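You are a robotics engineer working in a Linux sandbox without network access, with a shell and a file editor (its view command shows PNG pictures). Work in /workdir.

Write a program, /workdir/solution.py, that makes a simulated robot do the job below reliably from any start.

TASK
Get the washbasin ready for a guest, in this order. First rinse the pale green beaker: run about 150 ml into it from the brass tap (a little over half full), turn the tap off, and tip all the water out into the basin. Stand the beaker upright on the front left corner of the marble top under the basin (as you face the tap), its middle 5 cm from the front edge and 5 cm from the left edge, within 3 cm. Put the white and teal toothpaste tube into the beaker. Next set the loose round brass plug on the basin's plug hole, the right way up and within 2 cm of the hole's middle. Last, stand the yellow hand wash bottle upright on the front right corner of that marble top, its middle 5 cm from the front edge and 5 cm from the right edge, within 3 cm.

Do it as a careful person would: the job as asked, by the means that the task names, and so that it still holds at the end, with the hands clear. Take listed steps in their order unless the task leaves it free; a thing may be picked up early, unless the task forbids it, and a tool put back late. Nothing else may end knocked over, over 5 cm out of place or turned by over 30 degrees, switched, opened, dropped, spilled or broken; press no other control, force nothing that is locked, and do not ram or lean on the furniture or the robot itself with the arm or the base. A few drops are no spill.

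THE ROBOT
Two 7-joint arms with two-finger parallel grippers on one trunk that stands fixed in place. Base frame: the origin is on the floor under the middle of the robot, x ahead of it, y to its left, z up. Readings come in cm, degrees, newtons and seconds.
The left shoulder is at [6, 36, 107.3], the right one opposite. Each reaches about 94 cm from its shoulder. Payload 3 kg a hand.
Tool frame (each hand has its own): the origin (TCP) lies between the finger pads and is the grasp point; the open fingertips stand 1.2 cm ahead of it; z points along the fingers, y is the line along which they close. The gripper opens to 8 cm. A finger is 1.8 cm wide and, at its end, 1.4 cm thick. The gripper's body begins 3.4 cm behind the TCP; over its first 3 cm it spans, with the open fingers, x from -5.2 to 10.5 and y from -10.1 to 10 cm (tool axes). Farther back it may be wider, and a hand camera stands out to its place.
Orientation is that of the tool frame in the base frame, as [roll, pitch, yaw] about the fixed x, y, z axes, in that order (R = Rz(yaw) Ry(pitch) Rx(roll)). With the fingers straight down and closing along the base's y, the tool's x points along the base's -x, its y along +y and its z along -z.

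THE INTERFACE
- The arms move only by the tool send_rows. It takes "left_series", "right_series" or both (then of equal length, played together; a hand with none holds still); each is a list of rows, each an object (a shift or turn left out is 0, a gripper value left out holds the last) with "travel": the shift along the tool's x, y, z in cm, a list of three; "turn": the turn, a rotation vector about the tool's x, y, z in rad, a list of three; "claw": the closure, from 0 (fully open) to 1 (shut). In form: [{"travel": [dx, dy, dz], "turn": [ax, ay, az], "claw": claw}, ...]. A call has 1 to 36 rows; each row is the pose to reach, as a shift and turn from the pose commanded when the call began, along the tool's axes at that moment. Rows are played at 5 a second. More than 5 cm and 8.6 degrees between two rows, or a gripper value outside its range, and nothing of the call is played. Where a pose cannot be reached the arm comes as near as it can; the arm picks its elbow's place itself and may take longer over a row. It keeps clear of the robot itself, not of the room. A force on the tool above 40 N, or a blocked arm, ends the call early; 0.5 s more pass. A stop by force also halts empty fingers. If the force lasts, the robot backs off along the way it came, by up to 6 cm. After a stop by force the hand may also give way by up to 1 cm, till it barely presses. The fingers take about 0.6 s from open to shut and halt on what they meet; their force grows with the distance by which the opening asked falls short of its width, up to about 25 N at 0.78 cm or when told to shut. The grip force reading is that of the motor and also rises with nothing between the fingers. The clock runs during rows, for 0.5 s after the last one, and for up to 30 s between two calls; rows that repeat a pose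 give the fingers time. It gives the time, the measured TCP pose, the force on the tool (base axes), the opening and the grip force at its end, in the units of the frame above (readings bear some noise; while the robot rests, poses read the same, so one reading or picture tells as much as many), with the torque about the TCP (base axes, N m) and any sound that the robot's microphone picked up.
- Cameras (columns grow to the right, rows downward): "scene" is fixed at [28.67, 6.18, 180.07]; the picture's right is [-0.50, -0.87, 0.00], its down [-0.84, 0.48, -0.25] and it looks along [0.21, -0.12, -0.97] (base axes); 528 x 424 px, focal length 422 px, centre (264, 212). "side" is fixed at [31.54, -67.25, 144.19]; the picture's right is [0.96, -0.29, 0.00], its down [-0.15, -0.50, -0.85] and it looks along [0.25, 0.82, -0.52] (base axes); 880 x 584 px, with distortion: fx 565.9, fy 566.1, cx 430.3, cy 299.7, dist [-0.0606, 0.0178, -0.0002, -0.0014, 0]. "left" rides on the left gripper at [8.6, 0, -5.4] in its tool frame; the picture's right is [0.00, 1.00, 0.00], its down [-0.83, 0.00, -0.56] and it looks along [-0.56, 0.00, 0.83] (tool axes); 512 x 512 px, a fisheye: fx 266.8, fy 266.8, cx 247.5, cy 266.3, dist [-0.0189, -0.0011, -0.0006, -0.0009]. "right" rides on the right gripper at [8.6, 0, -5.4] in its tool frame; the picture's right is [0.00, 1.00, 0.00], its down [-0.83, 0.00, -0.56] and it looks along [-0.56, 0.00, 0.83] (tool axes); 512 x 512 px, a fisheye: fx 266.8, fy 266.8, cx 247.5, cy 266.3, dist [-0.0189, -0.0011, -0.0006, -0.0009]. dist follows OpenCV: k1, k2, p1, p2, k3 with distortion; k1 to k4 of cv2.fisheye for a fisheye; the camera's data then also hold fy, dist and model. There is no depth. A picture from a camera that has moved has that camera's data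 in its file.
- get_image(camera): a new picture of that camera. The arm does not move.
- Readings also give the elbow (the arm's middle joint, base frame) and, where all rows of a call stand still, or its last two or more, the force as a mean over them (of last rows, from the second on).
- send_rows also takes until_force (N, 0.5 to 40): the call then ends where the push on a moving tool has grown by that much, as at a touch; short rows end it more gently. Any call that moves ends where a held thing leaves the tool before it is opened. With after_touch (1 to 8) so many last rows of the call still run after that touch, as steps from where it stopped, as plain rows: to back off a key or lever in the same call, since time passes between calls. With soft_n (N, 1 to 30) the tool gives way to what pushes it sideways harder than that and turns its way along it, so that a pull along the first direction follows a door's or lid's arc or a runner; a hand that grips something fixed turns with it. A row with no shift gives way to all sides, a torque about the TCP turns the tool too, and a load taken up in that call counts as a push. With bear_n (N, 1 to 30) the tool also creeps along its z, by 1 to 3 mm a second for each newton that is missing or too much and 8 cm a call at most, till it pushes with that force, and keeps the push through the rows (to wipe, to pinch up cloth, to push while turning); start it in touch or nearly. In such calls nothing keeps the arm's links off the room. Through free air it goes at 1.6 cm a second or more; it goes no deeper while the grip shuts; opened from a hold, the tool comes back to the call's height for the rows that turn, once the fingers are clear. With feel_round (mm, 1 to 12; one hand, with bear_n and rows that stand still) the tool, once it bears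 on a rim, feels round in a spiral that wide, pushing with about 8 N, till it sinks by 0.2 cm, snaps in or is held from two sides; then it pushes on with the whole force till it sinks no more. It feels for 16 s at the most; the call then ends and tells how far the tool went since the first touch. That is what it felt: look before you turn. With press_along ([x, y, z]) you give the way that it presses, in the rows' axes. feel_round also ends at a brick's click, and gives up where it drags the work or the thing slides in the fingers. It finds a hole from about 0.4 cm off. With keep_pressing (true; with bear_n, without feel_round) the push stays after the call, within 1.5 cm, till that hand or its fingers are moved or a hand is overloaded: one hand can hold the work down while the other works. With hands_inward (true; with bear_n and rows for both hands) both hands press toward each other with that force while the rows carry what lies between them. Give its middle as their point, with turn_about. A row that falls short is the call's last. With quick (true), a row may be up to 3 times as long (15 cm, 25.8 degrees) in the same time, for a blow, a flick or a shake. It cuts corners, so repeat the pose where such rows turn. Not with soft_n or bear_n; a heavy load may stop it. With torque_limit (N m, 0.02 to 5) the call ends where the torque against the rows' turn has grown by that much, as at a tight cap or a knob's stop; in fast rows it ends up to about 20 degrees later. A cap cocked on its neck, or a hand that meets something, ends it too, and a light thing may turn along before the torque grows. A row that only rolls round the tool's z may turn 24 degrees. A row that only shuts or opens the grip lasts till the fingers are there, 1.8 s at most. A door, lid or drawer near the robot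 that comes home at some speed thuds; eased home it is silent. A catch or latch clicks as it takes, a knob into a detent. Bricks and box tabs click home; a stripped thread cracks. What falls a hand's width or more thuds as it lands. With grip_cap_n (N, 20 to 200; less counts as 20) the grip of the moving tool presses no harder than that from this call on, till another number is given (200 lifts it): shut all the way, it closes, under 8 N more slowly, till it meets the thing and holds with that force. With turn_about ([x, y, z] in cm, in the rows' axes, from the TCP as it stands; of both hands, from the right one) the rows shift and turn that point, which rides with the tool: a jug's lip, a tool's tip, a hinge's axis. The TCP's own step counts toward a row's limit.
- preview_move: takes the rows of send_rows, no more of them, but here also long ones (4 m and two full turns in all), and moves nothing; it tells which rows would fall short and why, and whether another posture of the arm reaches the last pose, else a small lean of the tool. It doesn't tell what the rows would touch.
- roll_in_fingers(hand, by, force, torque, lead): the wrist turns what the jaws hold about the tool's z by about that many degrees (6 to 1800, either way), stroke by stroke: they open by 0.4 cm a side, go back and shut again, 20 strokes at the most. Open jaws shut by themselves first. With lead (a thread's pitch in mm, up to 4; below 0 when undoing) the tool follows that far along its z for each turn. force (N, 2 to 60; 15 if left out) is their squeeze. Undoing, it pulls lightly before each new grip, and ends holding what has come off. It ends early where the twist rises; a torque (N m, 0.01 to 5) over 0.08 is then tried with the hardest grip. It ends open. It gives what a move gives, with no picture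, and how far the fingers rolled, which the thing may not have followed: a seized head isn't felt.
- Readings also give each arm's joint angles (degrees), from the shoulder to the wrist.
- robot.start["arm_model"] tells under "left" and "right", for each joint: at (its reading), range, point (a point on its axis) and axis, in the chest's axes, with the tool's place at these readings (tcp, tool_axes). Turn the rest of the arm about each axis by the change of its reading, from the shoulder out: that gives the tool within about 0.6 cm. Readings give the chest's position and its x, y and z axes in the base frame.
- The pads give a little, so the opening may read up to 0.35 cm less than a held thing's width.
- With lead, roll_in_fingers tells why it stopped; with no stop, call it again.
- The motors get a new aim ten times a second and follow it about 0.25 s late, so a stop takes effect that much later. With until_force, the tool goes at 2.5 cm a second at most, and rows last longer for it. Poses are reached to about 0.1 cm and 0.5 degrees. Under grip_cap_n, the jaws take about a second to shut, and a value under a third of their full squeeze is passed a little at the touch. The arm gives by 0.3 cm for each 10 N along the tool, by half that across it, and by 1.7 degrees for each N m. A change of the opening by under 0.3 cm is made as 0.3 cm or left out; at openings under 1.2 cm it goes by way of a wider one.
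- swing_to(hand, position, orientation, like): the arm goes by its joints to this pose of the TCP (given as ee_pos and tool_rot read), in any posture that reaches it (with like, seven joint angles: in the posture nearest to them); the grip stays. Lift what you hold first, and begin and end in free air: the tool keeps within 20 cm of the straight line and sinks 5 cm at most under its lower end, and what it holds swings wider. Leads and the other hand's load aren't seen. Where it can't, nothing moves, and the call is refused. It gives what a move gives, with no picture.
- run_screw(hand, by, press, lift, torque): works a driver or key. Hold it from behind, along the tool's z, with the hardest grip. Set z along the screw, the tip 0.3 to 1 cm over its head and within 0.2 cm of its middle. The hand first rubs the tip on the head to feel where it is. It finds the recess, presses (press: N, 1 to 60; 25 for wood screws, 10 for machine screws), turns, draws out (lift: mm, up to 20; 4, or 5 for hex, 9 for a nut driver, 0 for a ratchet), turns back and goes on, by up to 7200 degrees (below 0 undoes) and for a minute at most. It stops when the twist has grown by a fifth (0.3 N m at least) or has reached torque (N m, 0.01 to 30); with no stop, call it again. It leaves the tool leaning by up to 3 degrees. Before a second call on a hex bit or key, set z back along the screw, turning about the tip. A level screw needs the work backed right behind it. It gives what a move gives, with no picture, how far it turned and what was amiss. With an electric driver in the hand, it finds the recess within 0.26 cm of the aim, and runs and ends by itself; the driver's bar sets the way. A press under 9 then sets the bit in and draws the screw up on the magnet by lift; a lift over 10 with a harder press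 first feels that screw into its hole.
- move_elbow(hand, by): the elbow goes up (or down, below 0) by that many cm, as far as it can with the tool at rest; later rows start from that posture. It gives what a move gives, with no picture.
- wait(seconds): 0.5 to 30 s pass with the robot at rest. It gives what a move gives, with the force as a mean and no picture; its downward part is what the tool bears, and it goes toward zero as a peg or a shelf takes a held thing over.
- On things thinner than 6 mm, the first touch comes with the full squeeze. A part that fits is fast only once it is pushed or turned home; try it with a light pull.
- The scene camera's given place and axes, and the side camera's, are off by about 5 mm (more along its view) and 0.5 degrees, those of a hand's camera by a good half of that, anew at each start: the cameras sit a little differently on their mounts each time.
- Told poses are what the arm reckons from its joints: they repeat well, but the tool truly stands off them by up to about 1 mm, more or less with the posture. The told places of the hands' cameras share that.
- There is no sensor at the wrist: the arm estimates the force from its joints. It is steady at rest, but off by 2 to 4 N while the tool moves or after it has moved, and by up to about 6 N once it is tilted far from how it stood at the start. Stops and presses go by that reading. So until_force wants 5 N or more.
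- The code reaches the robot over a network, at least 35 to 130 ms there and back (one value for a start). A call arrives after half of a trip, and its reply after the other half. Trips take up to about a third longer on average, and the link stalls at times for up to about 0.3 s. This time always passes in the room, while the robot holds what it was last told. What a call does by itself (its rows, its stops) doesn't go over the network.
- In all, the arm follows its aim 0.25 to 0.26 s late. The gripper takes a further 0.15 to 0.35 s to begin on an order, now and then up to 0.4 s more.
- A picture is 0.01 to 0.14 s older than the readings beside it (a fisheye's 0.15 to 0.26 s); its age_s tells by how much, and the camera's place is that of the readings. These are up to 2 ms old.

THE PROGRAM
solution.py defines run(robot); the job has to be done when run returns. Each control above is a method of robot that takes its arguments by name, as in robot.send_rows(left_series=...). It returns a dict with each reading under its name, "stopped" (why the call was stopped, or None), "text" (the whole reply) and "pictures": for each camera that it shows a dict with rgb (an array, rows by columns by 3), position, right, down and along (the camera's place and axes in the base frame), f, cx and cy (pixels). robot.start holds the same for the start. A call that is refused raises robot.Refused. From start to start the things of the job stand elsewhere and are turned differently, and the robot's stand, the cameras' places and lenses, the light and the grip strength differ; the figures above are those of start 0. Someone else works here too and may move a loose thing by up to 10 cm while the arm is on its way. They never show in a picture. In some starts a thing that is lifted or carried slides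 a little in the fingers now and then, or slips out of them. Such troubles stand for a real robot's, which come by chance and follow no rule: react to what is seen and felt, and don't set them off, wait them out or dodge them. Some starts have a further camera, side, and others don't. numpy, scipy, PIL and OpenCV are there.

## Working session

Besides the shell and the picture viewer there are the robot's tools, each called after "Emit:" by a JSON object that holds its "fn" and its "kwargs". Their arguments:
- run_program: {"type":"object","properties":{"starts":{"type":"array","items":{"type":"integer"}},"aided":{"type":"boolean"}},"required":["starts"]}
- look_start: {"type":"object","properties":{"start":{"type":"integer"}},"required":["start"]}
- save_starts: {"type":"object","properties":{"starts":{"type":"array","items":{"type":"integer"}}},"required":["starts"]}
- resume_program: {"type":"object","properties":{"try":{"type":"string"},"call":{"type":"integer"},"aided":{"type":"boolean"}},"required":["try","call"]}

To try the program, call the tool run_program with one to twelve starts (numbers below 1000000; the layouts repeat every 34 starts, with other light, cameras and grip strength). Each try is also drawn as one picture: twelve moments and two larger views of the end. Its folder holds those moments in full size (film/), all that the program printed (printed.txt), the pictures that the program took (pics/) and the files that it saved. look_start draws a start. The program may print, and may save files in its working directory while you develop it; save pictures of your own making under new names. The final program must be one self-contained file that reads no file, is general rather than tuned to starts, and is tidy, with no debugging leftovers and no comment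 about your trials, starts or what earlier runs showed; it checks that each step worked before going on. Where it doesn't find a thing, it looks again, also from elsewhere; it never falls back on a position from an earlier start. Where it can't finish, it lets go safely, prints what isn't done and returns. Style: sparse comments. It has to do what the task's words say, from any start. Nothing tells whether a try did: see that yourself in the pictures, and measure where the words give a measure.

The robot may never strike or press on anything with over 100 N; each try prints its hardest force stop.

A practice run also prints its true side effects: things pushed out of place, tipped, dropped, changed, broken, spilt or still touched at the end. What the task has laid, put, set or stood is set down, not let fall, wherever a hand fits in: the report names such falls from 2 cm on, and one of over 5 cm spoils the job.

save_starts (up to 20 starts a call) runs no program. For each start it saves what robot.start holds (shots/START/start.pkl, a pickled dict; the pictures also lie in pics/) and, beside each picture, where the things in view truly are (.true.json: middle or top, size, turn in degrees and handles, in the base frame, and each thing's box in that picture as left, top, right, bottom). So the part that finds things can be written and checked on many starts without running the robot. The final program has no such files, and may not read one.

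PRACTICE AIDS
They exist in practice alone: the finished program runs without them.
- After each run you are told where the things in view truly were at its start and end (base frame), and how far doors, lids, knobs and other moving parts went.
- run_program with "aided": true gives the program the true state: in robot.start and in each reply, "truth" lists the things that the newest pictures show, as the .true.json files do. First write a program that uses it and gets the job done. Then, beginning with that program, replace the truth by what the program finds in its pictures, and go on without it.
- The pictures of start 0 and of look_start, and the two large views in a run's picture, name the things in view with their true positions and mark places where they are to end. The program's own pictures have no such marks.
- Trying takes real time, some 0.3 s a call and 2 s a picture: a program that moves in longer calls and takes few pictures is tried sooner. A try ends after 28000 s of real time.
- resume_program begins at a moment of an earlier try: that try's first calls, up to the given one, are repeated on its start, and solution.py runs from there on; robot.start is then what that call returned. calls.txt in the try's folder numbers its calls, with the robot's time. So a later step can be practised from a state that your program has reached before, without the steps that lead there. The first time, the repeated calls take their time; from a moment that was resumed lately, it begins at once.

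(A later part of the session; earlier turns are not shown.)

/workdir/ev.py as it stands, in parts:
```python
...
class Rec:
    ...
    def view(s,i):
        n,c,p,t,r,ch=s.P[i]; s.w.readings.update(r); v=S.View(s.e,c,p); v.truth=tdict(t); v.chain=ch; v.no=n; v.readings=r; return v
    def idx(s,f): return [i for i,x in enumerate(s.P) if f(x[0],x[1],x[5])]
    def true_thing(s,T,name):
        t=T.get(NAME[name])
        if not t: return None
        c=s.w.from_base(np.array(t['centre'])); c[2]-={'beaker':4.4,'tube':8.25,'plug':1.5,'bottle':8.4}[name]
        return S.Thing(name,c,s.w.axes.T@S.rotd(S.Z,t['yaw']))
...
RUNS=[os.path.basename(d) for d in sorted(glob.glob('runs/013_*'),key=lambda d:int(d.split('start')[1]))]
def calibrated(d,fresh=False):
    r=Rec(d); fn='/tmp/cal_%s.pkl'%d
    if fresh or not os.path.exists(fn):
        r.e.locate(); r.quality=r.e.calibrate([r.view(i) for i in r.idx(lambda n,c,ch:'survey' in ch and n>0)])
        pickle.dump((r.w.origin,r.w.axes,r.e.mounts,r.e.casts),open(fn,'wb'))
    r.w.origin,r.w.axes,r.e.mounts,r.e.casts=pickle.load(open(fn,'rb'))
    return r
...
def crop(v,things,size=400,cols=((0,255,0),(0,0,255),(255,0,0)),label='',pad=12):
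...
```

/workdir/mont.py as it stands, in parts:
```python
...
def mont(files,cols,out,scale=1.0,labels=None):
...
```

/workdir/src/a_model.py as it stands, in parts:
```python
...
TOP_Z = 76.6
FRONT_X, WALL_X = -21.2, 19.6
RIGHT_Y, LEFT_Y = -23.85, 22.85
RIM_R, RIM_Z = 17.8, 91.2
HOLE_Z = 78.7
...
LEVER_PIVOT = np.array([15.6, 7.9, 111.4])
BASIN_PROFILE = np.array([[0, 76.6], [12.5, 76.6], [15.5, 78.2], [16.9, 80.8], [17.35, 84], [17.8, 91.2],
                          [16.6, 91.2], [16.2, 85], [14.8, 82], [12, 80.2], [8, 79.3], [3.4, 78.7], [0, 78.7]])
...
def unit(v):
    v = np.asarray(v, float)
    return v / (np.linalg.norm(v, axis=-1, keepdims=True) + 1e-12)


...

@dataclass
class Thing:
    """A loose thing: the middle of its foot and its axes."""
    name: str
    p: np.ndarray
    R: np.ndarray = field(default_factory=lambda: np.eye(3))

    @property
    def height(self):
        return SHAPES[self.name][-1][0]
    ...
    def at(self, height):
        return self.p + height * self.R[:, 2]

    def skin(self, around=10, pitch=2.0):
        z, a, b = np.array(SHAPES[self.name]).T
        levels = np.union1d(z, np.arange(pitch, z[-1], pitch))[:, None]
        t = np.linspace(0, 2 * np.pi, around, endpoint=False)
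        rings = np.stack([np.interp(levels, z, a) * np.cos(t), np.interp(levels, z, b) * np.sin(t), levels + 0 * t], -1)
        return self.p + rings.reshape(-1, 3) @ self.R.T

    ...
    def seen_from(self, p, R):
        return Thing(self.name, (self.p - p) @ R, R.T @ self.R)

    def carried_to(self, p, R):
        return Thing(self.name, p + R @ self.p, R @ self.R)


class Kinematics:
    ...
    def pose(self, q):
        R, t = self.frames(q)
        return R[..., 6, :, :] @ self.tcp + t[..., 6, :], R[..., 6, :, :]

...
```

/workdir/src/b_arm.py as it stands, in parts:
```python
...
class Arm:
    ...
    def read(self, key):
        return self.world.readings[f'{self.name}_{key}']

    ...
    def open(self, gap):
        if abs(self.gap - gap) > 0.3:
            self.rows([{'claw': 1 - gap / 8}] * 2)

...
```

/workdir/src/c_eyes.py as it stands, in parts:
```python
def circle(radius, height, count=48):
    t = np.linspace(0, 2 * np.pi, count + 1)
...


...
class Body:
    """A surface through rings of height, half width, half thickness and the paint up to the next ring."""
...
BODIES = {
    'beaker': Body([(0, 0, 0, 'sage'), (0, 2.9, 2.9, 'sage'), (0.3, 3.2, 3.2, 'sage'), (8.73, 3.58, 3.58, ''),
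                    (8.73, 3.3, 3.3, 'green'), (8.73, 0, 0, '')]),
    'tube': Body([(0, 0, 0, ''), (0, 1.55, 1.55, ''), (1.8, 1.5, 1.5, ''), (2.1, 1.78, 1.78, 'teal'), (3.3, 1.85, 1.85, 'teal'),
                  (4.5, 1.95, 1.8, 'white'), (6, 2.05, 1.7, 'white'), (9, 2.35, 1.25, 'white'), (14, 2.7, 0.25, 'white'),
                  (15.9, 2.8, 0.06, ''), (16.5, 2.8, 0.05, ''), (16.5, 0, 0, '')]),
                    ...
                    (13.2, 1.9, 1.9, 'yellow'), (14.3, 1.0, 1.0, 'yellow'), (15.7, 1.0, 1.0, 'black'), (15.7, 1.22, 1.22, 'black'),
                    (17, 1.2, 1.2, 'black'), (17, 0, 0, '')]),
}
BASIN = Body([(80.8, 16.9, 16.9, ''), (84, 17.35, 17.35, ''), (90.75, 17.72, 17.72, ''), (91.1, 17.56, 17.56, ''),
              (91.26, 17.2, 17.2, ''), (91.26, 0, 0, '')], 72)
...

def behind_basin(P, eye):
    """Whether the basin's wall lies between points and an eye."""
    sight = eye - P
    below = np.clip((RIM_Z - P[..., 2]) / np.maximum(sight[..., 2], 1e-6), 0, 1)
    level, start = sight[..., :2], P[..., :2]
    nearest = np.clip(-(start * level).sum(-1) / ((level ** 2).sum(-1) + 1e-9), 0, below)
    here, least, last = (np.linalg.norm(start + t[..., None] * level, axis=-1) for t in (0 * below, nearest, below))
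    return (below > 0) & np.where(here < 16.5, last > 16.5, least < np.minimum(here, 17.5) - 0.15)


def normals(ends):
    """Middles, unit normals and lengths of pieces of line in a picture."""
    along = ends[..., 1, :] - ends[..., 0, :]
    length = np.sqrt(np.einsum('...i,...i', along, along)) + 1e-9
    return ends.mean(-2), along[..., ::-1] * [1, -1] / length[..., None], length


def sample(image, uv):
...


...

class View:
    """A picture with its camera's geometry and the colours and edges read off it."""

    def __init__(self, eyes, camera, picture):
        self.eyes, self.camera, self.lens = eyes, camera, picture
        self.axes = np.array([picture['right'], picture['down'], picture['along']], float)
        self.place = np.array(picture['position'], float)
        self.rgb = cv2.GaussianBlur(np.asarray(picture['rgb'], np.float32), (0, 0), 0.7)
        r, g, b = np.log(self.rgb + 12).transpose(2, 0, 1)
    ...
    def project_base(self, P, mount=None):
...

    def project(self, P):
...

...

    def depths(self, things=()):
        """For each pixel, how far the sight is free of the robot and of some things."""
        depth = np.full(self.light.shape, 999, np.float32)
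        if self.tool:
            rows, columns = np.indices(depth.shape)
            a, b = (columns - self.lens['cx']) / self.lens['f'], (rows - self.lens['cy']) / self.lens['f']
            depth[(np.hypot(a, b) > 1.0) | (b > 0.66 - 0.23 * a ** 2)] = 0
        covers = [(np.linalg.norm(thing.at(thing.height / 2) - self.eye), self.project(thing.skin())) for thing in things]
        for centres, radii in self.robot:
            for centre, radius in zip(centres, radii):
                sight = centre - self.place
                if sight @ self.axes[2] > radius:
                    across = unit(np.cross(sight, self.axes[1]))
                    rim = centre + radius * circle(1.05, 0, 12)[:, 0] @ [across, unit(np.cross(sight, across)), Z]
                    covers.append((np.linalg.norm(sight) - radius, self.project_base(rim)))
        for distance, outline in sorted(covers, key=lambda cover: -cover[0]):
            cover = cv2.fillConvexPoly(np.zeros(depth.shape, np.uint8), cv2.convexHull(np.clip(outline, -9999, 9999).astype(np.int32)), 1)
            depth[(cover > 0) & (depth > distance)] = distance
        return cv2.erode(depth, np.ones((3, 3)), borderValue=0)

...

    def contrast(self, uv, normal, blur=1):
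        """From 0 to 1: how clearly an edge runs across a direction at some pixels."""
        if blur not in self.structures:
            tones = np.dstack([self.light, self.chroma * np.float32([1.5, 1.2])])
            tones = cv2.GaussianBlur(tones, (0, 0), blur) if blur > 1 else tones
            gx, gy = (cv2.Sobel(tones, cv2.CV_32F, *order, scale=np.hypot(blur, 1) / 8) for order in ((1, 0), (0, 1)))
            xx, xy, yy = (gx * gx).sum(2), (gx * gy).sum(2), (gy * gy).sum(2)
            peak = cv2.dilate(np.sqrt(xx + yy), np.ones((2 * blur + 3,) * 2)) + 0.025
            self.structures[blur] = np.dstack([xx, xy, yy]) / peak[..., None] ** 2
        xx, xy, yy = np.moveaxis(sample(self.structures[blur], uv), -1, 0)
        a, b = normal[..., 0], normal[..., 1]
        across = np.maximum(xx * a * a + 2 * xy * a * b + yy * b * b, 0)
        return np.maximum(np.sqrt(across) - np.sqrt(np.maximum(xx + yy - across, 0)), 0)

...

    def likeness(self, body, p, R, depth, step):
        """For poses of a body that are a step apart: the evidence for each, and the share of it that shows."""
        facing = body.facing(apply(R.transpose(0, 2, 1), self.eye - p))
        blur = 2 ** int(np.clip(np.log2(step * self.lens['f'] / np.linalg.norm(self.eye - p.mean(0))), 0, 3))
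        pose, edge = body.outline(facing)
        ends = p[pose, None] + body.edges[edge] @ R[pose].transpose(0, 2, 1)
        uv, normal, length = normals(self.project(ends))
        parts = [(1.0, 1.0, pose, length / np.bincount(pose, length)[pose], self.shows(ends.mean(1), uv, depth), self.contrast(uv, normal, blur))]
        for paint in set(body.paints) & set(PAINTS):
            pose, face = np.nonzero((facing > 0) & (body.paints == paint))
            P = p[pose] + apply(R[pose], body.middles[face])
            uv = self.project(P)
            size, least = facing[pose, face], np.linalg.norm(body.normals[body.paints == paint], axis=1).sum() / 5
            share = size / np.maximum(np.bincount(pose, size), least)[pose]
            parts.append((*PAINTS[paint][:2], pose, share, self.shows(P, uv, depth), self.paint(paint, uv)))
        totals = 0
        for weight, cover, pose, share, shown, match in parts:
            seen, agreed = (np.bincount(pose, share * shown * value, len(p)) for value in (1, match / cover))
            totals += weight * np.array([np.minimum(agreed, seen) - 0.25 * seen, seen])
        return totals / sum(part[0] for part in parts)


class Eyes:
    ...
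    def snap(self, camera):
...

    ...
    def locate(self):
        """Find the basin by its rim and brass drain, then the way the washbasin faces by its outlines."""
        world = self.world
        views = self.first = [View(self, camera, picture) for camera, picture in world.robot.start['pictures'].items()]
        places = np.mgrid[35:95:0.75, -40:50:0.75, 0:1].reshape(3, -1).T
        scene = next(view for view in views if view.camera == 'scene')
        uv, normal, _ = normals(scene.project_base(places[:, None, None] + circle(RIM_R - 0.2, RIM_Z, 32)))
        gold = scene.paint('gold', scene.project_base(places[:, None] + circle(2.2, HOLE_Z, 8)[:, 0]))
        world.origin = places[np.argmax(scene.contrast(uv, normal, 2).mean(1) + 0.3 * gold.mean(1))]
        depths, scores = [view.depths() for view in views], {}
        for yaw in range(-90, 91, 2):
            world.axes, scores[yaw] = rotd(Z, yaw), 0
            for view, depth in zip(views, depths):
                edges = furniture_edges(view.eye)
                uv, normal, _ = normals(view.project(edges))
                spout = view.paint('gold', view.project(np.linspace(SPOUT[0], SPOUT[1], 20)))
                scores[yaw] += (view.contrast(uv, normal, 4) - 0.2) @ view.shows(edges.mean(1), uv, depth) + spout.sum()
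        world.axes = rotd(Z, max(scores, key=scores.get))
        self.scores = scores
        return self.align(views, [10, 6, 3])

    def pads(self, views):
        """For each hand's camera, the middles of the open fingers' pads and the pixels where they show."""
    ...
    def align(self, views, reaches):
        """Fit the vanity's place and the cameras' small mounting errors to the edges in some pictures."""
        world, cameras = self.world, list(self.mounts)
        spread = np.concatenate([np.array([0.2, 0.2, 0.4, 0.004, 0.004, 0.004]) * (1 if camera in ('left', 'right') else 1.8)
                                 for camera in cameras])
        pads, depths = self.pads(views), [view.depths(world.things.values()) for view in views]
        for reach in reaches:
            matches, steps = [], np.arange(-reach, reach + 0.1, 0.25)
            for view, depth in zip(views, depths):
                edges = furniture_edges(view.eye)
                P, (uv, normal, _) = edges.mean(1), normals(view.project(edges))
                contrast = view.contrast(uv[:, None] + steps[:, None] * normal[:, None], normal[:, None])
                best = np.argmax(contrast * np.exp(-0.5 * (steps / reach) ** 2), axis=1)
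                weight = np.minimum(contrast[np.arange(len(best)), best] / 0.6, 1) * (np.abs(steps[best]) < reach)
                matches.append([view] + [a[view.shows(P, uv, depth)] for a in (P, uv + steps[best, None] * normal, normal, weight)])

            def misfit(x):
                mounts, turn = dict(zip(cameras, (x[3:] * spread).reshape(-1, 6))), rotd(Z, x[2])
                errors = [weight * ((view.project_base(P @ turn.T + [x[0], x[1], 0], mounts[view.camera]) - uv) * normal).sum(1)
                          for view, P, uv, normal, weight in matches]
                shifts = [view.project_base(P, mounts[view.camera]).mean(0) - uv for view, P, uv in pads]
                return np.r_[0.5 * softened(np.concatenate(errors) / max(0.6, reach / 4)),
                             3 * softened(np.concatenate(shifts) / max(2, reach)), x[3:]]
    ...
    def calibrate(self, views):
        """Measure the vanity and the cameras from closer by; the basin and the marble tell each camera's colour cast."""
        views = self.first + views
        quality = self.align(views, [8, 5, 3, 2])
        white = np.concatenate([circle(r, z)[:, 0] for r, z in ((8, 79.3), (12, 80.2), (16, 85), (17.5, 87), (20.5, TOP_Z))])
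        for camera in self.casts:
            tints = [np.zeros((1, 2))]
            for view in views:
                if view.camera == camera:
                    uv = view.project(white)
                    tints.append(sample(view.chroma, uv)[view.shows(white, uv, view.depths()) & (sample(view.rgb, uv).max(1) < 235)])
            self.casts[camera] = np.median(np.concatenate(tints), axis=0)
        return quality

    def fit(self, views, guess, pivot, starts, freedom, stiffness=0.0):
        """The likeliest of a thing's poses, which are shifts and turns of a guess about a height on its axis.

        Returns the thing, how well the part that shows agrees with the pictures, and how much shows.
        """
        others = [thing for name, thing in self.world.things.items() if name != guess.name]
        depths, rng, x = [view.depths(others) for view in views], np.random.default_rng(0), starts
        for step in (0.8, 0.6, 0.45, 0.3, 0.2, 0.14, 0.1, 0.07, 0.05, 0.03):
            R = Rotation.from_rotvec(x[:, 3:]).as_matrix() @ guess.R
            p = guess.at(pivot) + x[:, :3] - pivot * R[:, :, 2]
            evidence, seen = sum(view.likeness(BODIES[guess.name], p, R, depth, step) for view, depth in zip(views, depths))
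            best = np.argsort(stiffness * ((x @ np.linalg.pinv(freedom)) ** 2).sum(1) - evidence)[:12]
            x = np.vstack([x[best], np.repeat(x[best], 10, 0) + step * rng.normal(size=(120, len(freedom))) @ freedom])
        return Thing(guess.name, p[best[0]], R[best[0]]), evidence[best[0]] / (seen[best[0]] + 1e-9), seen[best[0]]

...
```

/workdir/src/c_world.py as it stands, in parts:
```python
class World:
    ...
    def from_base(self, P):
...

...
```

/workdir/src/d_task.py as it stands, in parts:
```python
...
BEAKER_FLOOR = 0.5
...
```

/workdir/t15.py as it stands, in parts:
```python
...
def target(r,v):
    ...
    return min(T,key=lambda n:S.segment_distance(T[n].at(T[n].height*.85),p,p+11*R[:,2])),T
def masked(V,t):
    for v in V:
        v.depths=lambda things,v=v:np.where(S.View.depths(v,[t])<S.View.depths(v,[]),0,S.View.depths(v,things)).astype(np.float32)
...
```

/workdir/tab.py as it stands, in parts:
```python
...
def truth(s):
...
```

```bash
cd /workdir && python3 - <<'EOF'
s=open('src/c_eyes.py').read()
a=s.index("def behind_basin"); b=s.index("def normals")
s=s[:a]+'''def behind_wall(P, eye, inner, outer):
    """Whether the wall of an upright vessel, its mouth at the origin, lies between points and an eye."""
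    sight = eye - P
    below = np.clip(-P[..., 2] / np.maximum(sight[..., 2], 1e-6), 0, 1)
    level, start = sight[..., :2], P[..., :2]
    nearest = np.clip(-(start * level).sum(-1) / ((level ** 2).sum(-1) + 1e-9), 0, below)
    here, least, last = (np.linalg.norm(start + t[..., None] * level, axis=-1) for t in (0 * below, nearest, below))
    return (below > 0) & np.where(here < inner, last > inner, least < np.minimum(here, outer) - 0.15)


'''+s[b:]
a=s.index("    def depths(self"); b=s.index("    def contrast(")
s=s[:a]+'''    def sight(self, things=()):
        """A test for which points show past the robot, the basin and some things."""
        eye, depth = self.eye, np.full(self.light.shape, 999, np.float32)
        if self.tool:
            rows, columns = np.indices(depth.shape)
            a, b = (columns - self.lens['cx']) / self.lens['f'], (rows - self.lens['cy']) / self.lens['f']
            depth[(np.hypot(a, b) > 1.0) | (b > 0.66 - 0.23 * a ** 2)] = 0
        vessels, covers = [(RIM_Z * Z, 16.5, 17.5)], []
        for thing in things:
            if thing.name == 'beaker' and thing.lean < 10:
                vessels.append((thing.at(thing.height), 3.3, 3.7))
            else:
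                covers.append((np.linalg.norm(thing.at(thing.height / 2) - eye), self.project(thing.skin())))
        for centres, radii in self.robot:
            for centre, radius in zip(centres, radii):
                ray = centre - self.place
                if ray @ self.axes[2] > radius:
                    across = unit(np.cross(ray, self.axes[1]))
                    rim = centre + radius * circle(1.05, 0, 12)[:, 0] @ [across, unit(np.cross(ray, across)), Z]
                    covers.append((np.linalg.norm(ray) - radius, self.project_base(rim)))
        for distance, outline in covers:
            hull = cv2.convexHull(np.clip(outline, -9999, 9999).astype(np.int32))
            depth[(cv2.fillConvexPoly(np.zeros(depth.shape, np.uint8), hull, 1) > 0) & (depth > distance)] = distance
        depth = cv2.erode(depth, np.ones((3, 3)), borderValue=0)

        def shows(P, uv):
            walled = np.any([behind_wall(P - mouth, eye - mouth, *radii) for mouth, *radii in vessels], axis=0)
            return (sample(depth, uv) > np.linalg.norm(P - eye, axis=-1)) & ~walled
        return shows

'''+s[b:]
s=s.replace("def likeness(self, body, p, R, depth, step):","def likeness(self, body, p, R, shows, step):")
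s=s.replace("self.shows(ends.mean(1), uv, depth)","shows(ends.mean(1), uv)").replace("self.shows(P, uv, depth)","shows(P, uv)")
s=s.replace("depths, scores = [view.depths() for view in views], {}","sights, scores = [view.sight() for view in views], {}")
s=s.replace("for view, depth in zip(views, depths):","for view, shows in zip(views, sights):")
s=s.replace("view.shows(edges.mean(1), uv, depth)","shows(edges.mean(1), uv)").replace("view.shows(P, uv, depth)","shows(P, uv)")
s=s.replace("pads, depths = self.pads(views), [view.depths(world.things.values()) for view in views]","pads, sights = self.pads(views), [view.sight() for view in views]")
s=s.replace("view.shows(white, uv, view.depths())","view.sight()(white, uv)")
s=s.replace("""                    (17, 1.2, 1.2, 'black'), (17, 0, 0, '')]),
""","""                    (17, 1.2, 1.2, 'black'), (17, 0, 0, '')]),
    'lever': Body([(-7.9, 0, 0, 'gold'), (-7.9, 0.57, 0.57, 'gold'), (-2, 0.57, 0.57, '')]),
""")
a=s.index("    def fit(self")
s=s[:a]+'''    def fit(self, views, guess, freedom, starts=None, pivot=0.0, stiffness=0.0):
        """The likeliest pose of a thing among shifts and turns of a guess; the turns go about a height on its axis."""
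        others = [thing for name, thing in self.world.things.items() if name != guess.name and name not in self.held()]
        sights, rng = [view.sight(others) for view in views], np.random.default_rng(0)
        x = np.linspace(0, 1, 300)[:, None] * rng.normal(size=(300, len(freedom))) @ freedom if starts is None else starts
        for step in (0.8, 0.6, 0.45, 0.3, 0.2, 0.14, 0.1, 0.07, 0.05, 0.03):
            R = Rotation.from_rotvec(x[:, 3:]).as_matrix() @ guess.R
            p = guess.at(pivot) + x[:, :3] - pivot * R[:, :, 2]
            evidence, seen = sum(view.likeness(BODIES[guess.name], p, R, shows, step) for view, shows in zip(views, sights))
            best = np.argsort(stiffness * ((x @ np.linalg.pinv(freedom)) ** 2).sum(1) - evidence)[:12]
            x = np.vstack([x[best], np.repeat(x[best], 10, 0) + step * rng.normal(size=(120, len(freedom))) @ freedom])
        return Match(Thing(guess.name, p[best[0]], R[best[0]]), evidence[best[0]], seen[best[0]])

    def held(self):
        return [arm.hold.name for arm in self.arms if arm.hold]

    def on_top(self, views, name):
        """The likeliest upright pose of a thing anywhere on the marble top."""
        guess = Thing(name, TOP_Z * Z)
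        x = np.mgrid[FRONT_X:WALL_X:0.9, RIGHT_Y:LEFT_Y:0.9, 0:1, 0:1, 0:1, 0:1].reshape(6, -1).T
        x = x[np.hypot(x[:, 0], x[:, 1]) > (17 if name == 'plug' else 16.5 + guess.radius / 2)]
        x[:, 5] = np.random.default_rng(0).uniform(-1.6, 1.6, len(x))
        return self.fit(views, guess, np.eye(6)[[0, 1, 5]], x)

    def in_beaker(self, views):
        """The likeliest pose of the tube standing or leaning in the beaker."""
        x = np.random.default_rng(0).uniform(-1, 1, (1500, 6)) * [1.2, 1.2, 0, 0.2, 0.2, 1.6]
        guess = Thing('tube', self.world.things['beaker'].at(BEAKER_FLOOR))
        return self.fit(views, guess, np.diag([1, 1, 0, 0.15, 0.15, 1])[[0, 1, 3, 4, 5]], x, 6, 0.003)

    def in_bowl(self, views):
        """The likeliest pose of the plug, the right way up, on the floor of the bowl."""
        x = np.mgrid[-12:12:0.8, -12:12:0.8, 0:1, 0:1, 0:1, 0:1].reshape(6, -1).T
        x[:, 2] = np.interp(np.hypot(x[:, 0], x[:, 1]), *BASIN_PROFILE[:6:-1].T) - HOLE_Z
        return self.fit(views, Thing('plug', HOLE_Z * Z), np.diag([1, 1, 0.15, 0.1, 0.1, 0])[:5], x)

    def near(self, views, thing):
        return self.fit(views, thing, np.diag([1, 1, 0, 0, 0, 0.25])[[0, 1, 5]], stiffness=0.06)

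    def in_hand(self, arm):
        """Follow a held thing's sliding and turning between the pads."""
        (p, R), none = arm.pose, np.zeros(3)
        freedom = np.array([[*0.5 * R[:, 0], *none], [*0.2 * R[:, 1], *none], [*R[:, 2], *none],
                            [*none, *0.03 * R[:, 0]], [*none, *0.1 * R[:, 1]], [*none, *0.03 * R[:, 2]]])
        match = self.fit([self.snap(arm.name)], arm.hold.carried_to(p, R), freedom, pivot=-arm.hold.p @ arm.hold.R[:, 2], stiffness=0.015)
        arm.hold = match.thing.seen_from(p, R)
        return match

    def lever(self, arm):
        """How far the lever hangs from where it was expected."""
        match = self.fit([self.snap(arm.name)], Thing('lever', LEVER_PIVOT), np.eye(6)[:3] * 0.4, stiffness=0.03)
        return match.thing.p - LEVER_PIVOT, match
'''
s=s.replace('''class View:''','''@dataclass
class Match:
    """A fitted pose, the evidence for it and how much of the thing shows, both summed over the pictures."""
    thing: Thing
    evidence: float
    seen: float


class View:''')
open('src/c_eyes.py','w').write(s)
e=open('t15.py').read()
open('t15.py','w').write(e[:e.index('def masked')]+'''
def fmt(m): return 'ev%.2f s%.2f q%.2f'%(m.evidence,m.seen,m.evidence/(m.seen+1e-9))
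def middle(r,v,n):
    t=v.truth.get(NAME[n]); return (r.w.from_base(np.array(t['centre'])),t['tilt']) if t else (np.full(3,np.nan),np.nan)
HALF={'beaker':4.4,'tube':8.25,'plug':1.5,'bottle':8.4}
''')
EOF
cat > t19.py <<'EOF'
from t15 import *
# tube in the beaker / plug on the hole, with and without; lever
for d in RUNS[int(sys.argv[1])::2]:
    r=calibrated(d); V=[r.view(i) for i in r.idx(lambda n,c,ch:'survey' in ch and n>0)]
    for n in NAME: r.w.things[n]=r.true_thing(r.T0,n)
    s='%2d empty: tube %s | %s plug %s | %s'%(r.n,fmt(r.e.in_beaker(V)),fmt(r.e.in_beaker(V[-1:])),fmt(r.e.in_bowl(V)),fmt(r.e.in_bowl(V[:1])))
    for i in r.idx(lambda n,c,ch:'confirm' in ch and 'set_down' in ch or 'lever' in ch):
        v=r.view(i)
        if 'lever' in v.chain:
            r.e.snap=lambda c:v; sh,m=r.e.lever(r.job.left); s+='\n     lever %s %s'%(sh,fmt(m)); continue
        n,T=target(r,v); r.w.things.update(T)
        if 'put_tube' in v.chain: n='tube'; m=r.e.in_beaker([v])
        elif n=='plug': m=r.e.in_bowl([v])
        else: continue
        c,tilt=middle(r,v,n); s+='  %s %s lean %.0f/%.0f %s'%(n,m.thing.at(HALF[n])-c,m.thing.lean,tilt,fmt(m))
    print(s)
EOF
(python3 t19.py 0 > /tmp/a0 2>&1 & python3 t19.py 1 > /tmp/a1 2>&1; wait); cat /tmp/a0 /tmp/a1
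```

```text
 4 empty: tube ev0.26 s2.75 q0.09 | ev0.30 s0.83 q0.37 plug ev2.02 s4.92 q0.41 | ev0.52 s1.00 q0.52
     lever [ 0.2  -0.29 -0.1 ] ev0.59 s1.00 q0.59  tube [ 1.47  0.66 -0.05] lean 18/0 ev0.14 s0.84 q0.17  plug [-0.42 -0.45  0.56] lean 2/0 ev0.46 s1.00 q0.46
 7 empty: tube ev0.01 s1.79 q0.00 | ev0.04 s0.48 q0.08 plug ev1.78 s3.96 q0.45 | ev0.50 s1.00 q0.50
     lever [ 0.12 -0.29 -0.19] ev0.53 s1.00 q0.53  tube [ 0.06 -0.05 -0.01] lean 13/0 ev0.12 s0.53 q0.23  plug [ 0.12 -0.04  0.01] lean 2/0 ev0.49 s1.00 q0.49
16 empty: tube ev-0.03 s1.89 q-0.01 | ev0.01 s0.45 q0.03 plug ev2.29 s4.97 q0.46 | ev0.56 s1.00 q0.56
23 empty: tube ev-0.02 s2.00 q-0.01 | ev0.03 s0.47 q0.07 plug ev1.94 s4.11 q0.47 | ev0.53 s1.00 q0.53
     lever [ 0.16 -0.21 -0.16] ev0.57 s1.00 q0.57  tube [0.08 0.02 0.02] lean 10/0 ev0.14 s0.54 q0.27  plug [ 0.03 -0.16  0.14] lean 1/0 ev0.49 s1.00 q0.49
25 empty: tube ev-0.09 s2.25 q-0.04 | ev0.01 s0.46 q0.02 plug ev2.36 s5.00 q0.47 | ev0.54 s1.00 q0.54
     lever [ 0.07 -0.3  -0.17] ev0.54 s1.00 q0.54  tube [ 1.58  0.61 -0.02] lean 14/0 ev0.21 s0.79 q0.26  plug [-0.03  0.    0.15] lean 2/0 ev0.49 s1.00 q0.49
31 empty: tube ev-0.07 s1.78 q-0.04 | ev0.03 s0.49 q0.06 plug ev2.25 s5.00 q0.45 | ev0.50 s1.00 q0.50
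     lever [ 0.14 -0.25 -0.32] ev0.60 s1.00 q0.60  tube [ 2.67  0.48 -0.13] lean 23/0 ev0.38 s0.91 q0.42  plug [ 0.12  0.09 -0.03] lean 2/0 ev0.47 s1.00 q0.47
 5 empty: tube ev-0.10 s2.26 q-0.04 | ev0.09 s0.58 q0.15 plug ev1.94 s4.21 q0.46 | ev0.53 s1.00 q0.53
     lever [ 0.16 -0.1  -0.17] ev0.55 s1.00 q0.55  tube [-1.21 -1.08  0.04] lean 5/0 ev0.25 s0.77 q0.33  plug [-0.11 -0.7   0.1 ] lean 9/0 ev0.46 s1.00 q0.46
 9 empty: tube ev0.00 s2.08 q0.00 | ev0.04 s0.41 q0.09 plug ev1.70 s3.79 q0.45 | ev0.53 s1.00 q0.53
     lever [ 0.05 -0.02  0.12] ev0.57 s1.00 q0.57  tube [-1.59 -1.6   0.02] lean 9/0 ev0.28 s0.81 q0.34  plug [ 0.11 -0.11  0.11] lean 3/0 ev0.49 s1.00 q0.49
18 empty: tube ev-0.05 s1.58 q-0.03 | ev0.04 s0.44 q0.08 plug ev1.84 s3.98 q0.46 | ev0.54 s1.00 q0.54
     lever [ 0.13 -0.24 -0.23] ev0.61 s1.00 q0.61  tube [ 2.53  0.17 -0.12] lean 23/0 ev0.37 s0.91 q0.40  plug [ 0.06 -0.21  0.3 ] lean 1/0 ev0.48 s1.00 q0.48
24 empty: tube ev-0.03 s1.99 q-0.01 | ev0.03 s0.44 q0.06 plug ev2.19 s5.00 q0.44 | ev0.54 s1.00 q0.54
     lever [ 0.2  -0.1  -0.13] ev0.55 s1.00 q0.55  tube [ 0.12 -0.07  0.01] lean 11/0 ev0.14 s0.54 q0.25  plug [ 0.07 -0.06  0.06] lean 2/0 ev0.48 s1.00 q0.48
28 empty: tube ev0.02 s2.38 q0.01 | ev0.01 s0.45 q0.01 plug ev2.26 s4.95 q0.46 | ev0.53 s1.00 q0.53
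     lever [-0.05 -0.17 -0.11] ev0.52 s1.00 q0.52  tube [ 1.6   0.78 -0.03] lean 15/0 ev0.21 s0.80 q0.27  plug [-0.58 -0.14  0.02] lean 10/0 ev0.45 s1.00 q0.45
33 empty: tube ev-0.08 s1.97 q-0.04 | ev0.06 s0.61 q0.11 plug ev2.22 s4.81 q0.46 | ev0.53 s1.00 q0.53
     lever [ 0.1  -0.28 -0.21] ev0.55 s1.00 q0.55  tube [ 2.31  0.66 -0.1 ] lean 21/0 ev0.27 s0.86 q0.32  plug [-0.12 -0.6  -0.04] lean 9/0 ev0.44 s1.00 q0.44
```

```bash
cd /workdir && cat > t20.py <<'EOF'
from t15 import *
out=[]
for n in (4,5,9,23,28,33):
    r=calibrated('013_start%d'%n); u=S.Thing('plug',S.PLUG_GOAL)
    ids=r.idx(lambda n,c,ch:'survey' in ch and n>0 and c!='side')+[i for i in r.idx(lambda n,c,ch:'set_down' in ch and 'confirm' in ch) if target(r,r.view(i))[0]=='plug']+r.idx(lambda n,c,ch:c=='scene')[-1:]+r.idx(lambda n,c,ch:c=='side')[-1:]
    for i in ids:
        v=r.view(i); out.append(crop(v,[u],200,cols=(),label='%d/%d %s'%(n,i,v.camera),pad=6))
mont(out,7,'v/a.png')
EOF
python3 t20.py
```

```text
(no output)
```

View /workdir/v/a.png

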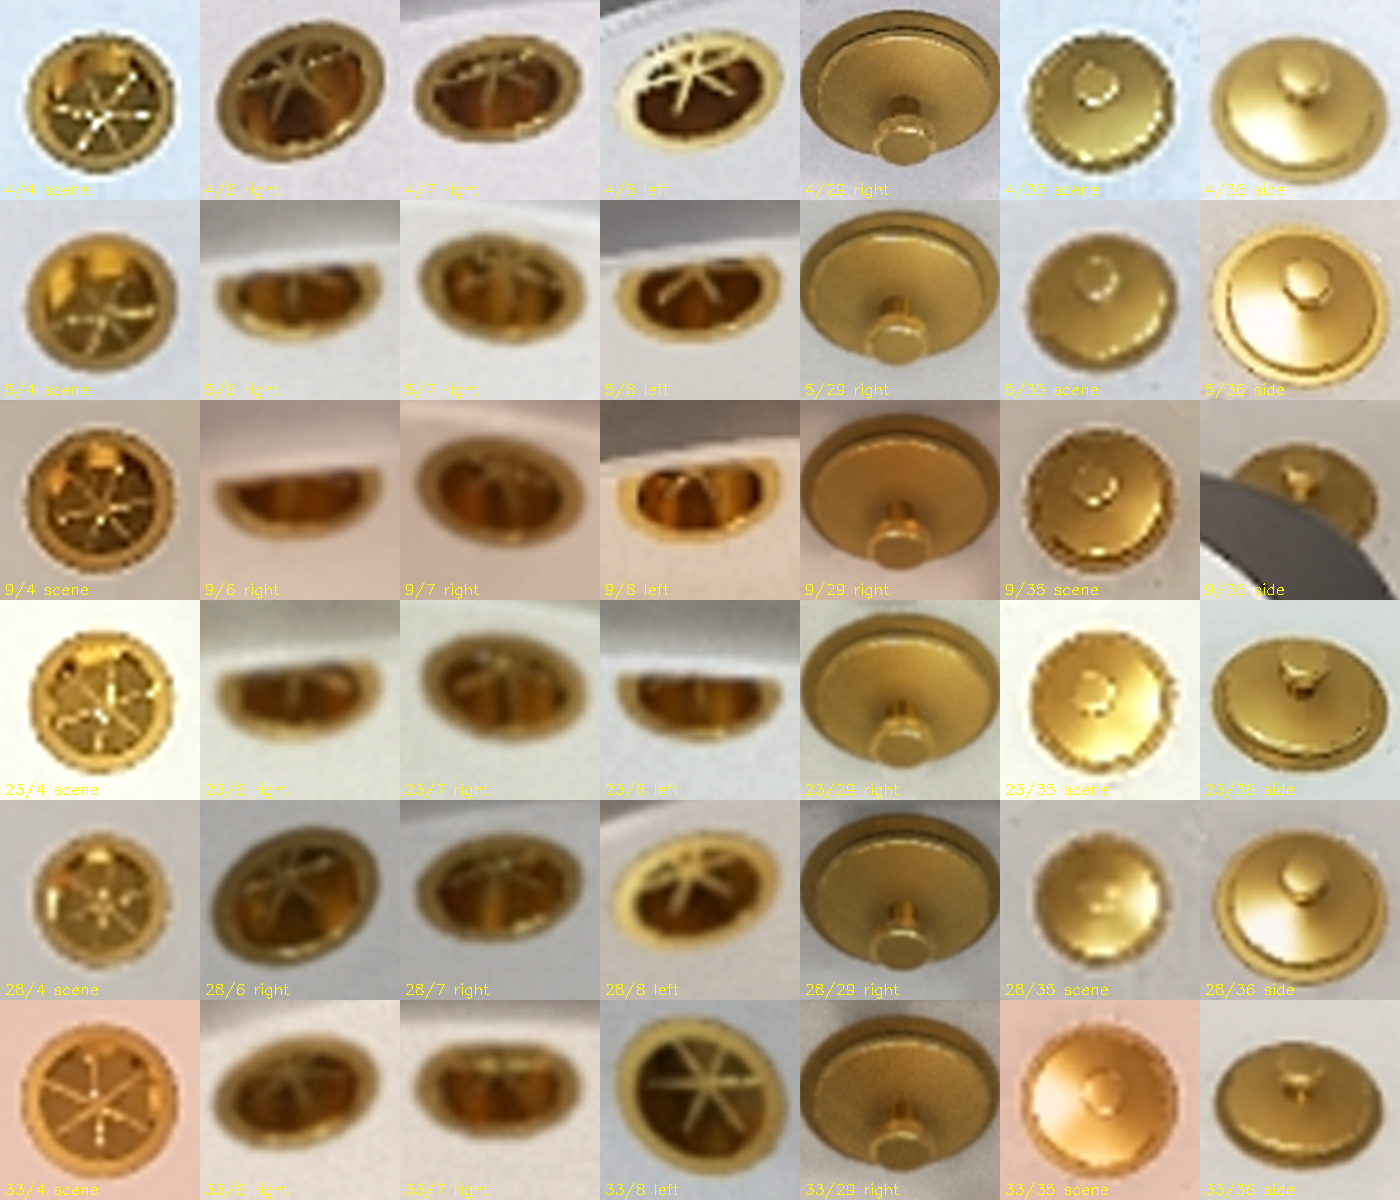

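```bash
cd /workdir && cat > t21.py <<'EOF'
from t15 import *
for d in RUNS[int(sys.argv[1])::2]:
    r=calibrated(d); last=None; s='%2d drain'%r.n
    for i in r.idx(lambda n,c,ch:('survey' in ch and n>0 or 'set_down' in ch and 'confirm' in ch) and c in('left','right')):
        v=r.view(i)
        if 'confirm' in v.chain and target(r,v)[0]!='plug': continue
        sh=v.sight(); val=[]
        for P in (np.concatenate([S.circle(x,S.HOLE_Z,16)[:,0] for x in (1.2,1.6,2)]),S.circle(2.75,S.HOLE_Z+.1)[:,0]):
            uv=v.project(P); k=sh(P,uv); val.append(np.median(S.sample(v.light,uv)[k]) if k.mean()>.5 else np.nan)
        s+=' %s%.2f'%('P' if 'confirm' in v.chain else '',val[0]-val[1])
    for i in r.idx(lambda n,c,ch:'in_hand' in ch):
        v=r.view(i); arm=getattr(r.job,v.camera); n,T=target(r,v); r.w.things.update(T)
        for a in r.e.arms: a.hold=None if a is not arm else a.hold
        if v.chain[2]=='pick':
            t=T[n]; arm.hold=t.seen_from(*arm.pose); s+='\n   '+n
        n=arm.hold.name; c,tilt=middle(r,v,n); t0=arm.hold.carried_to(*arm.pose); r.e.snap=lambda c:v
        m=r.e.in_hand(arm); R=arm.pose[1]
        s+=' | %d %.1f>%.1f %.0f/%.0f q%.2f'%(i,np.linalg.norm(t0.at(HALF[n])-c),np.linalg.norm(m.thing.at(HALF[n])-c),m.thing.lean,tilt,m.evidence/m.seen)
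    print(s)
EOF
(python3 t21.py 0 > /tmp/a0 2>&1 & python3 t21.py 1 > /tmp/a1 2>&1; wait); cat /tmp/a0 /tmp/a1
```

```text
 4 drain -0.48 -0.55 -0.65 P0.01
   beaker | 11 0.0>0.1 1/0 q0.58 | 12 0.0>0.0 1/0 q0.56 | 13 0.0>0.1 1/0 q0.46 | 15 0.1>0.0 1/0 q0.54 | 16 0.1>0.1 1/0 q0.57
   tube | 20 0.0>0.6 1/0 q0.33 | 21 0.5>0.3 0/0 q0.36 | 22 0.4>0.2 3/0 q0.36
   plug | 26 0.0>0.2 1/0 q0.46 | 27 0.2>0.1 3/0 q0.48 | 28 0.1>0.1 18/16 q0.46
   bottle | 32 0.0>0.3 2/0 q0.52 | 33 0.3>0.2 1/0 q0.45
 7 drain -0.61 -0.62 -0.66 P0.06
   beaker | 11 0.0>0.2 1/0 q0.52 | 12 0.2>0.1 0/0 q0.52 | 13 0.1>0.1 0/0 q0.52 | 15 0.1>0.1 0/0 q0.49 | 16 0.1>0.1 1/0 q0.54
   tube | 20 0.0>0.5 1/0 q0.36 | 21 0.5>0.5 1/0 q0.35 | 22 0.2>0.3 3/1 q0.35
   plug | 26 0.0>0.6 5/0 q0.50
   plug | 34 0.0>0.1 1/0 q0.38 | 35 0.8>0.4 3/0 q0.43 | 36 0.3>0.5 15/12 q0.45
   bottle | 40 0.0>0.3 2/0 q0.52 | 41 0.2>0.1 1/0 q0.50
16 drain -0.62 -0.59 -0.64
23 drain -0.55 -0.59 nan P-0.01
   beaker | 11 0.0>0.1 1/0 q0.52 | 12 0.1>0.1 1/0 q0.51 | 13 0.1>0.1 1/0 q0.50 | 15 0.2>0.1 1/1 q0.47 | 16 0.1>0.1 0/1 q0.52
   tube | 20 0.0>0.3 0/0 q0.35 | 21 0.3>0.5 0/0 q0.32 | 22 0.5>0.5 1/0 q0.35
   plug | 26 0.0>0.1 3/0 q0.44 | 27 0.1>0.4 3/0 q0.40 | 28 0.5>0.7 18/12 q0.46
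   bottle | 32 0.0>0.0 0/0 q0.46 | 33 0.1>0.0 0/0 q0.49
25 drain -0.47 -0.59 -0.84 P0.05
   beaker | 11 0.0>1.8 8/0 q0.34 | 12 1.7>1.8 7/0 q0.35
   beaker | 16 0.0>0.2 2/0 q0.44 | 17 0.2>0.1 2/0 q0.38 | 18 0.1>0.1 3/0 q0.49 | 20 0.1>0.2 2/0 q0.41 | 21 0.2>0.1 2/0 q0.45
   tube | 25 0.0>0.5 1/0 q0.40 | 26 1.2>0.1 1/3 q0.39 | 27 0.5>0.3 2/3 q0.37
   plug | 31 0.0>0.0 2/0 q0.35
   plug | 39 0.0>0.1 3/0 q0.44 | 40 0.1>0.1 1/4 q0.38 | 41 0.2>0.5 14/11 q0.40
   bottle | 45 0.0>0.2 2/0 q0.51 | 46 0.2>0.1 1/0 q0.50
31 drain -0.53 -0.58 -0.67 P-0.06
   beaker | 11 0.0>0.1 0/0 q0.53 | 12 0.1>0.2 1/0 q0.51 | 13 0.2>0.1 1/0 q0.47 | 15 0.1>0.1 0/0 q0.48 | 16 0.1>0.0 1/0 q0.50
   tube | 20 0.0>0.6 0/0 q0.37 | 21 0.6>0.4 1/0 q0.35 | 22 0.4>0.4 6/1 q0.37
   plug | 28 0.0>0.2 1/0 q0.43 | 29 0.2>0.8 5/0 q0.45 | 30 0.8>0.8 10/4 q0.48
   bottle | 34 0.0>0.1 0/0 q0.55 | 35 0.1>0.1 1/0 q0.53
 5 drain nan -0.56 nan P0.03
   beaker | 11 0.0>0.2 1/1 q0.55 | 12 0.1>0.1 1/0 q0.53 | 13 0.1>0.2 2/1 q0.45 | 15 0.1>0.2 1/1 q0.50 | 16 0.2>0.2 2/0 q0.53
   tube | 20 0.0>0.3 0/0 q0.41 | 21 0.3>0.5 1/0 q0.39 | 22 0.4>0.8 2/0 q0.39
   plug | 26 0.0>0.3 3/0 q0.44 | 27 0.2>0.1 0/0 q0.39 | 28 0.2>0.2 14/12 q0.39
   bottle | 32 0.0>0.0 0/0 q0.41 | 33 0.1>0.1 0/0 q0.48
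 9 drain nan -0.48 nan P0.00
   beaker | 11 0.0>0.1 0/0 q0.56 | 12 0.0>0.1 0/0 q0.56 | 13 0.1>0.1 1/0 q0.53 | 15 0.1>0.0 0/0 q0.53 | 16 0.1>0.1 0/0 q0.54
   tube | 20 0.0>0.3 1/0 q0.43 | 21 0.3>0.5 2/0 q0.43 | 22 0.5>0.4 1/0 q0.42
   plug | 26 0.0>0.1 2/1 q0.44 | 27 0.2>0.2 3/1 q0.44 | 28 0.1>0.4 16/12 q0.42
   bottle | 32 0.0>0.1 0/0 q0.51 | 33 0.2>0.1 1/0 q0.54
18 drain -0.44 -0.53 -0.65 P-0.04
   beaker | 11 0.0>0.1 0/1 q0.55 | 12 0.2>0.1 0/1 q0.52 | 13 0.2>0.1 0/1 q0.51 | 15 0.1>0.1 0/1 q0.50 | 16 0.2>0.1 0/1 q0.53
   tube | 20 0.0>0.2 1/0 q0.38 | 21 0.3>0.6 1/0 q0.40 | 22 0.6>0.5 4/0 q0.37
   plug | 26 0.0>0.1 3/0 q0.45 | 27 0.1>0.1 3/0 q0.41 | 28 0.1>0.1 15/12 q0.41
   bottle | 32 0.0>0.1 1/0 q0.47 | 33 0.1>0.4 0/0 q0.44
24 drain -0.52 -0.51 -0.69 P-0.05
   beaker | 11 0.0>1.4 10/1 q0.35 | 12 1.4>1.3 10/1 q0.37
   beaker | 16 0.0>0.0 0/0 q0.52 | 17 0.1>0.1 1/1 q0.50 | 18 0.6>0.1 4/5 q0.45 | 20 0.4>0.1 3/3 q0.47 | 21 0.1>0.1 3/3 q0.49
   tube | 25 0.0>0.1 2/0 q0.36 | 26 0.1>0.6 1/1 q0.33 | 27 0.6>0.5 4/1 q0.37
   plug | 31 0.0>0.1 3/0 q0.43 | 32 0.2>0.3 3/0 q0.41 | 33 0.3>0.2 15/12 q0.38
   bottle | 37 0.0>0.1 0/0 q0.48 | 38 0.1>0.2 0/0 q0.51
28 drain -0.42 -0.53 -0.65 P0.03
   beaker | 11 0.0>0.1 0/0 q0.58 | 12 0.3>0.2 0/2 q0.56 | 13 0.2>0.1 1/1 q0.55 | 15 0.5>0.0 1/1 q0.54 | 16 0.2>0.1 1/1 q0.57
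   tube | 20 0.0>0.4 1/0 q0.41 | 21 0.3>0.8 0/0 q0.34 | 22 0.8>0.5 1/0 q0.37
   plug | 26 0.0>0.1 0/0 q0.38 | 27 0.1>0.1 3/0 q0.44 | 28 0.1>0.1 14/12 q0.42
   bottle | 32 0.0>0.3 1/0 q0.62 | 33 0.3>0.1 1/0 q0.53
33 drain -0.54 -0.54 -0.66 P-0.01
   beaker | 11 0.0>0.1 1/0 q0.59 | 12 0.1>0.1 1/0 q0.58 | 13 0.1>0.1 1/0 q0.54 | 15 0.1>0.1 1/0 q0.53 | 16 0.1>0.1 0/0 q0.57
   tube | 20 0.0>0.3 2/0 q0.37 | 21 0.3>0.4 0/0 q0.34 | 22 0.4>0.7 0/0 q0.42
   plug | 26 0.0>0.2 0/0 q0.37 | 27 0.2>0.2 3/0 q0.44 | 28 0.3>0.2 14/12 q0.41
   bottle | 32 0.0>0.2 0/0 q0.45 | 33 0.2>0.1 1/0 q0.47
```

```bash
cd /workdir && cat > t22.py <<'EOF'
from t15 import *
out=[]
for n,seq in ((25,(11,12)),(24,(11,)),(28,(20,21)),(31,(20,22)),(31,(28,29,30)),(7,(26,)),(25,(25,))):
    r=calibrated('013_start%d'%n)
    for i in seq:
        v=r.view(i); arm=getattr(r.job,v.camera); m,T=target(r,v); r.w.things.update(T)
        if v.chain[2]=='pick': h=T[m].seen_from(*arm.pose)
        arm.hold=h; t0=h.carried_to(*arm.pose); r.e.snap=lambda c:v; f=r.e.in_hand(arm)
        same=r.e.fit([v],t0,np.eye(6)[:3]*.1,stiffness=.015)
        out.append(crop(v,[t0,f.thing],label='%d/%d %.2f %.2f'%(n,i,same.evidence,f.evidence),pad=25)); arm.hold=None
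mont(out,4,'v/a.png')
EOF
python3 t22.py
```

```text
(no output)
```

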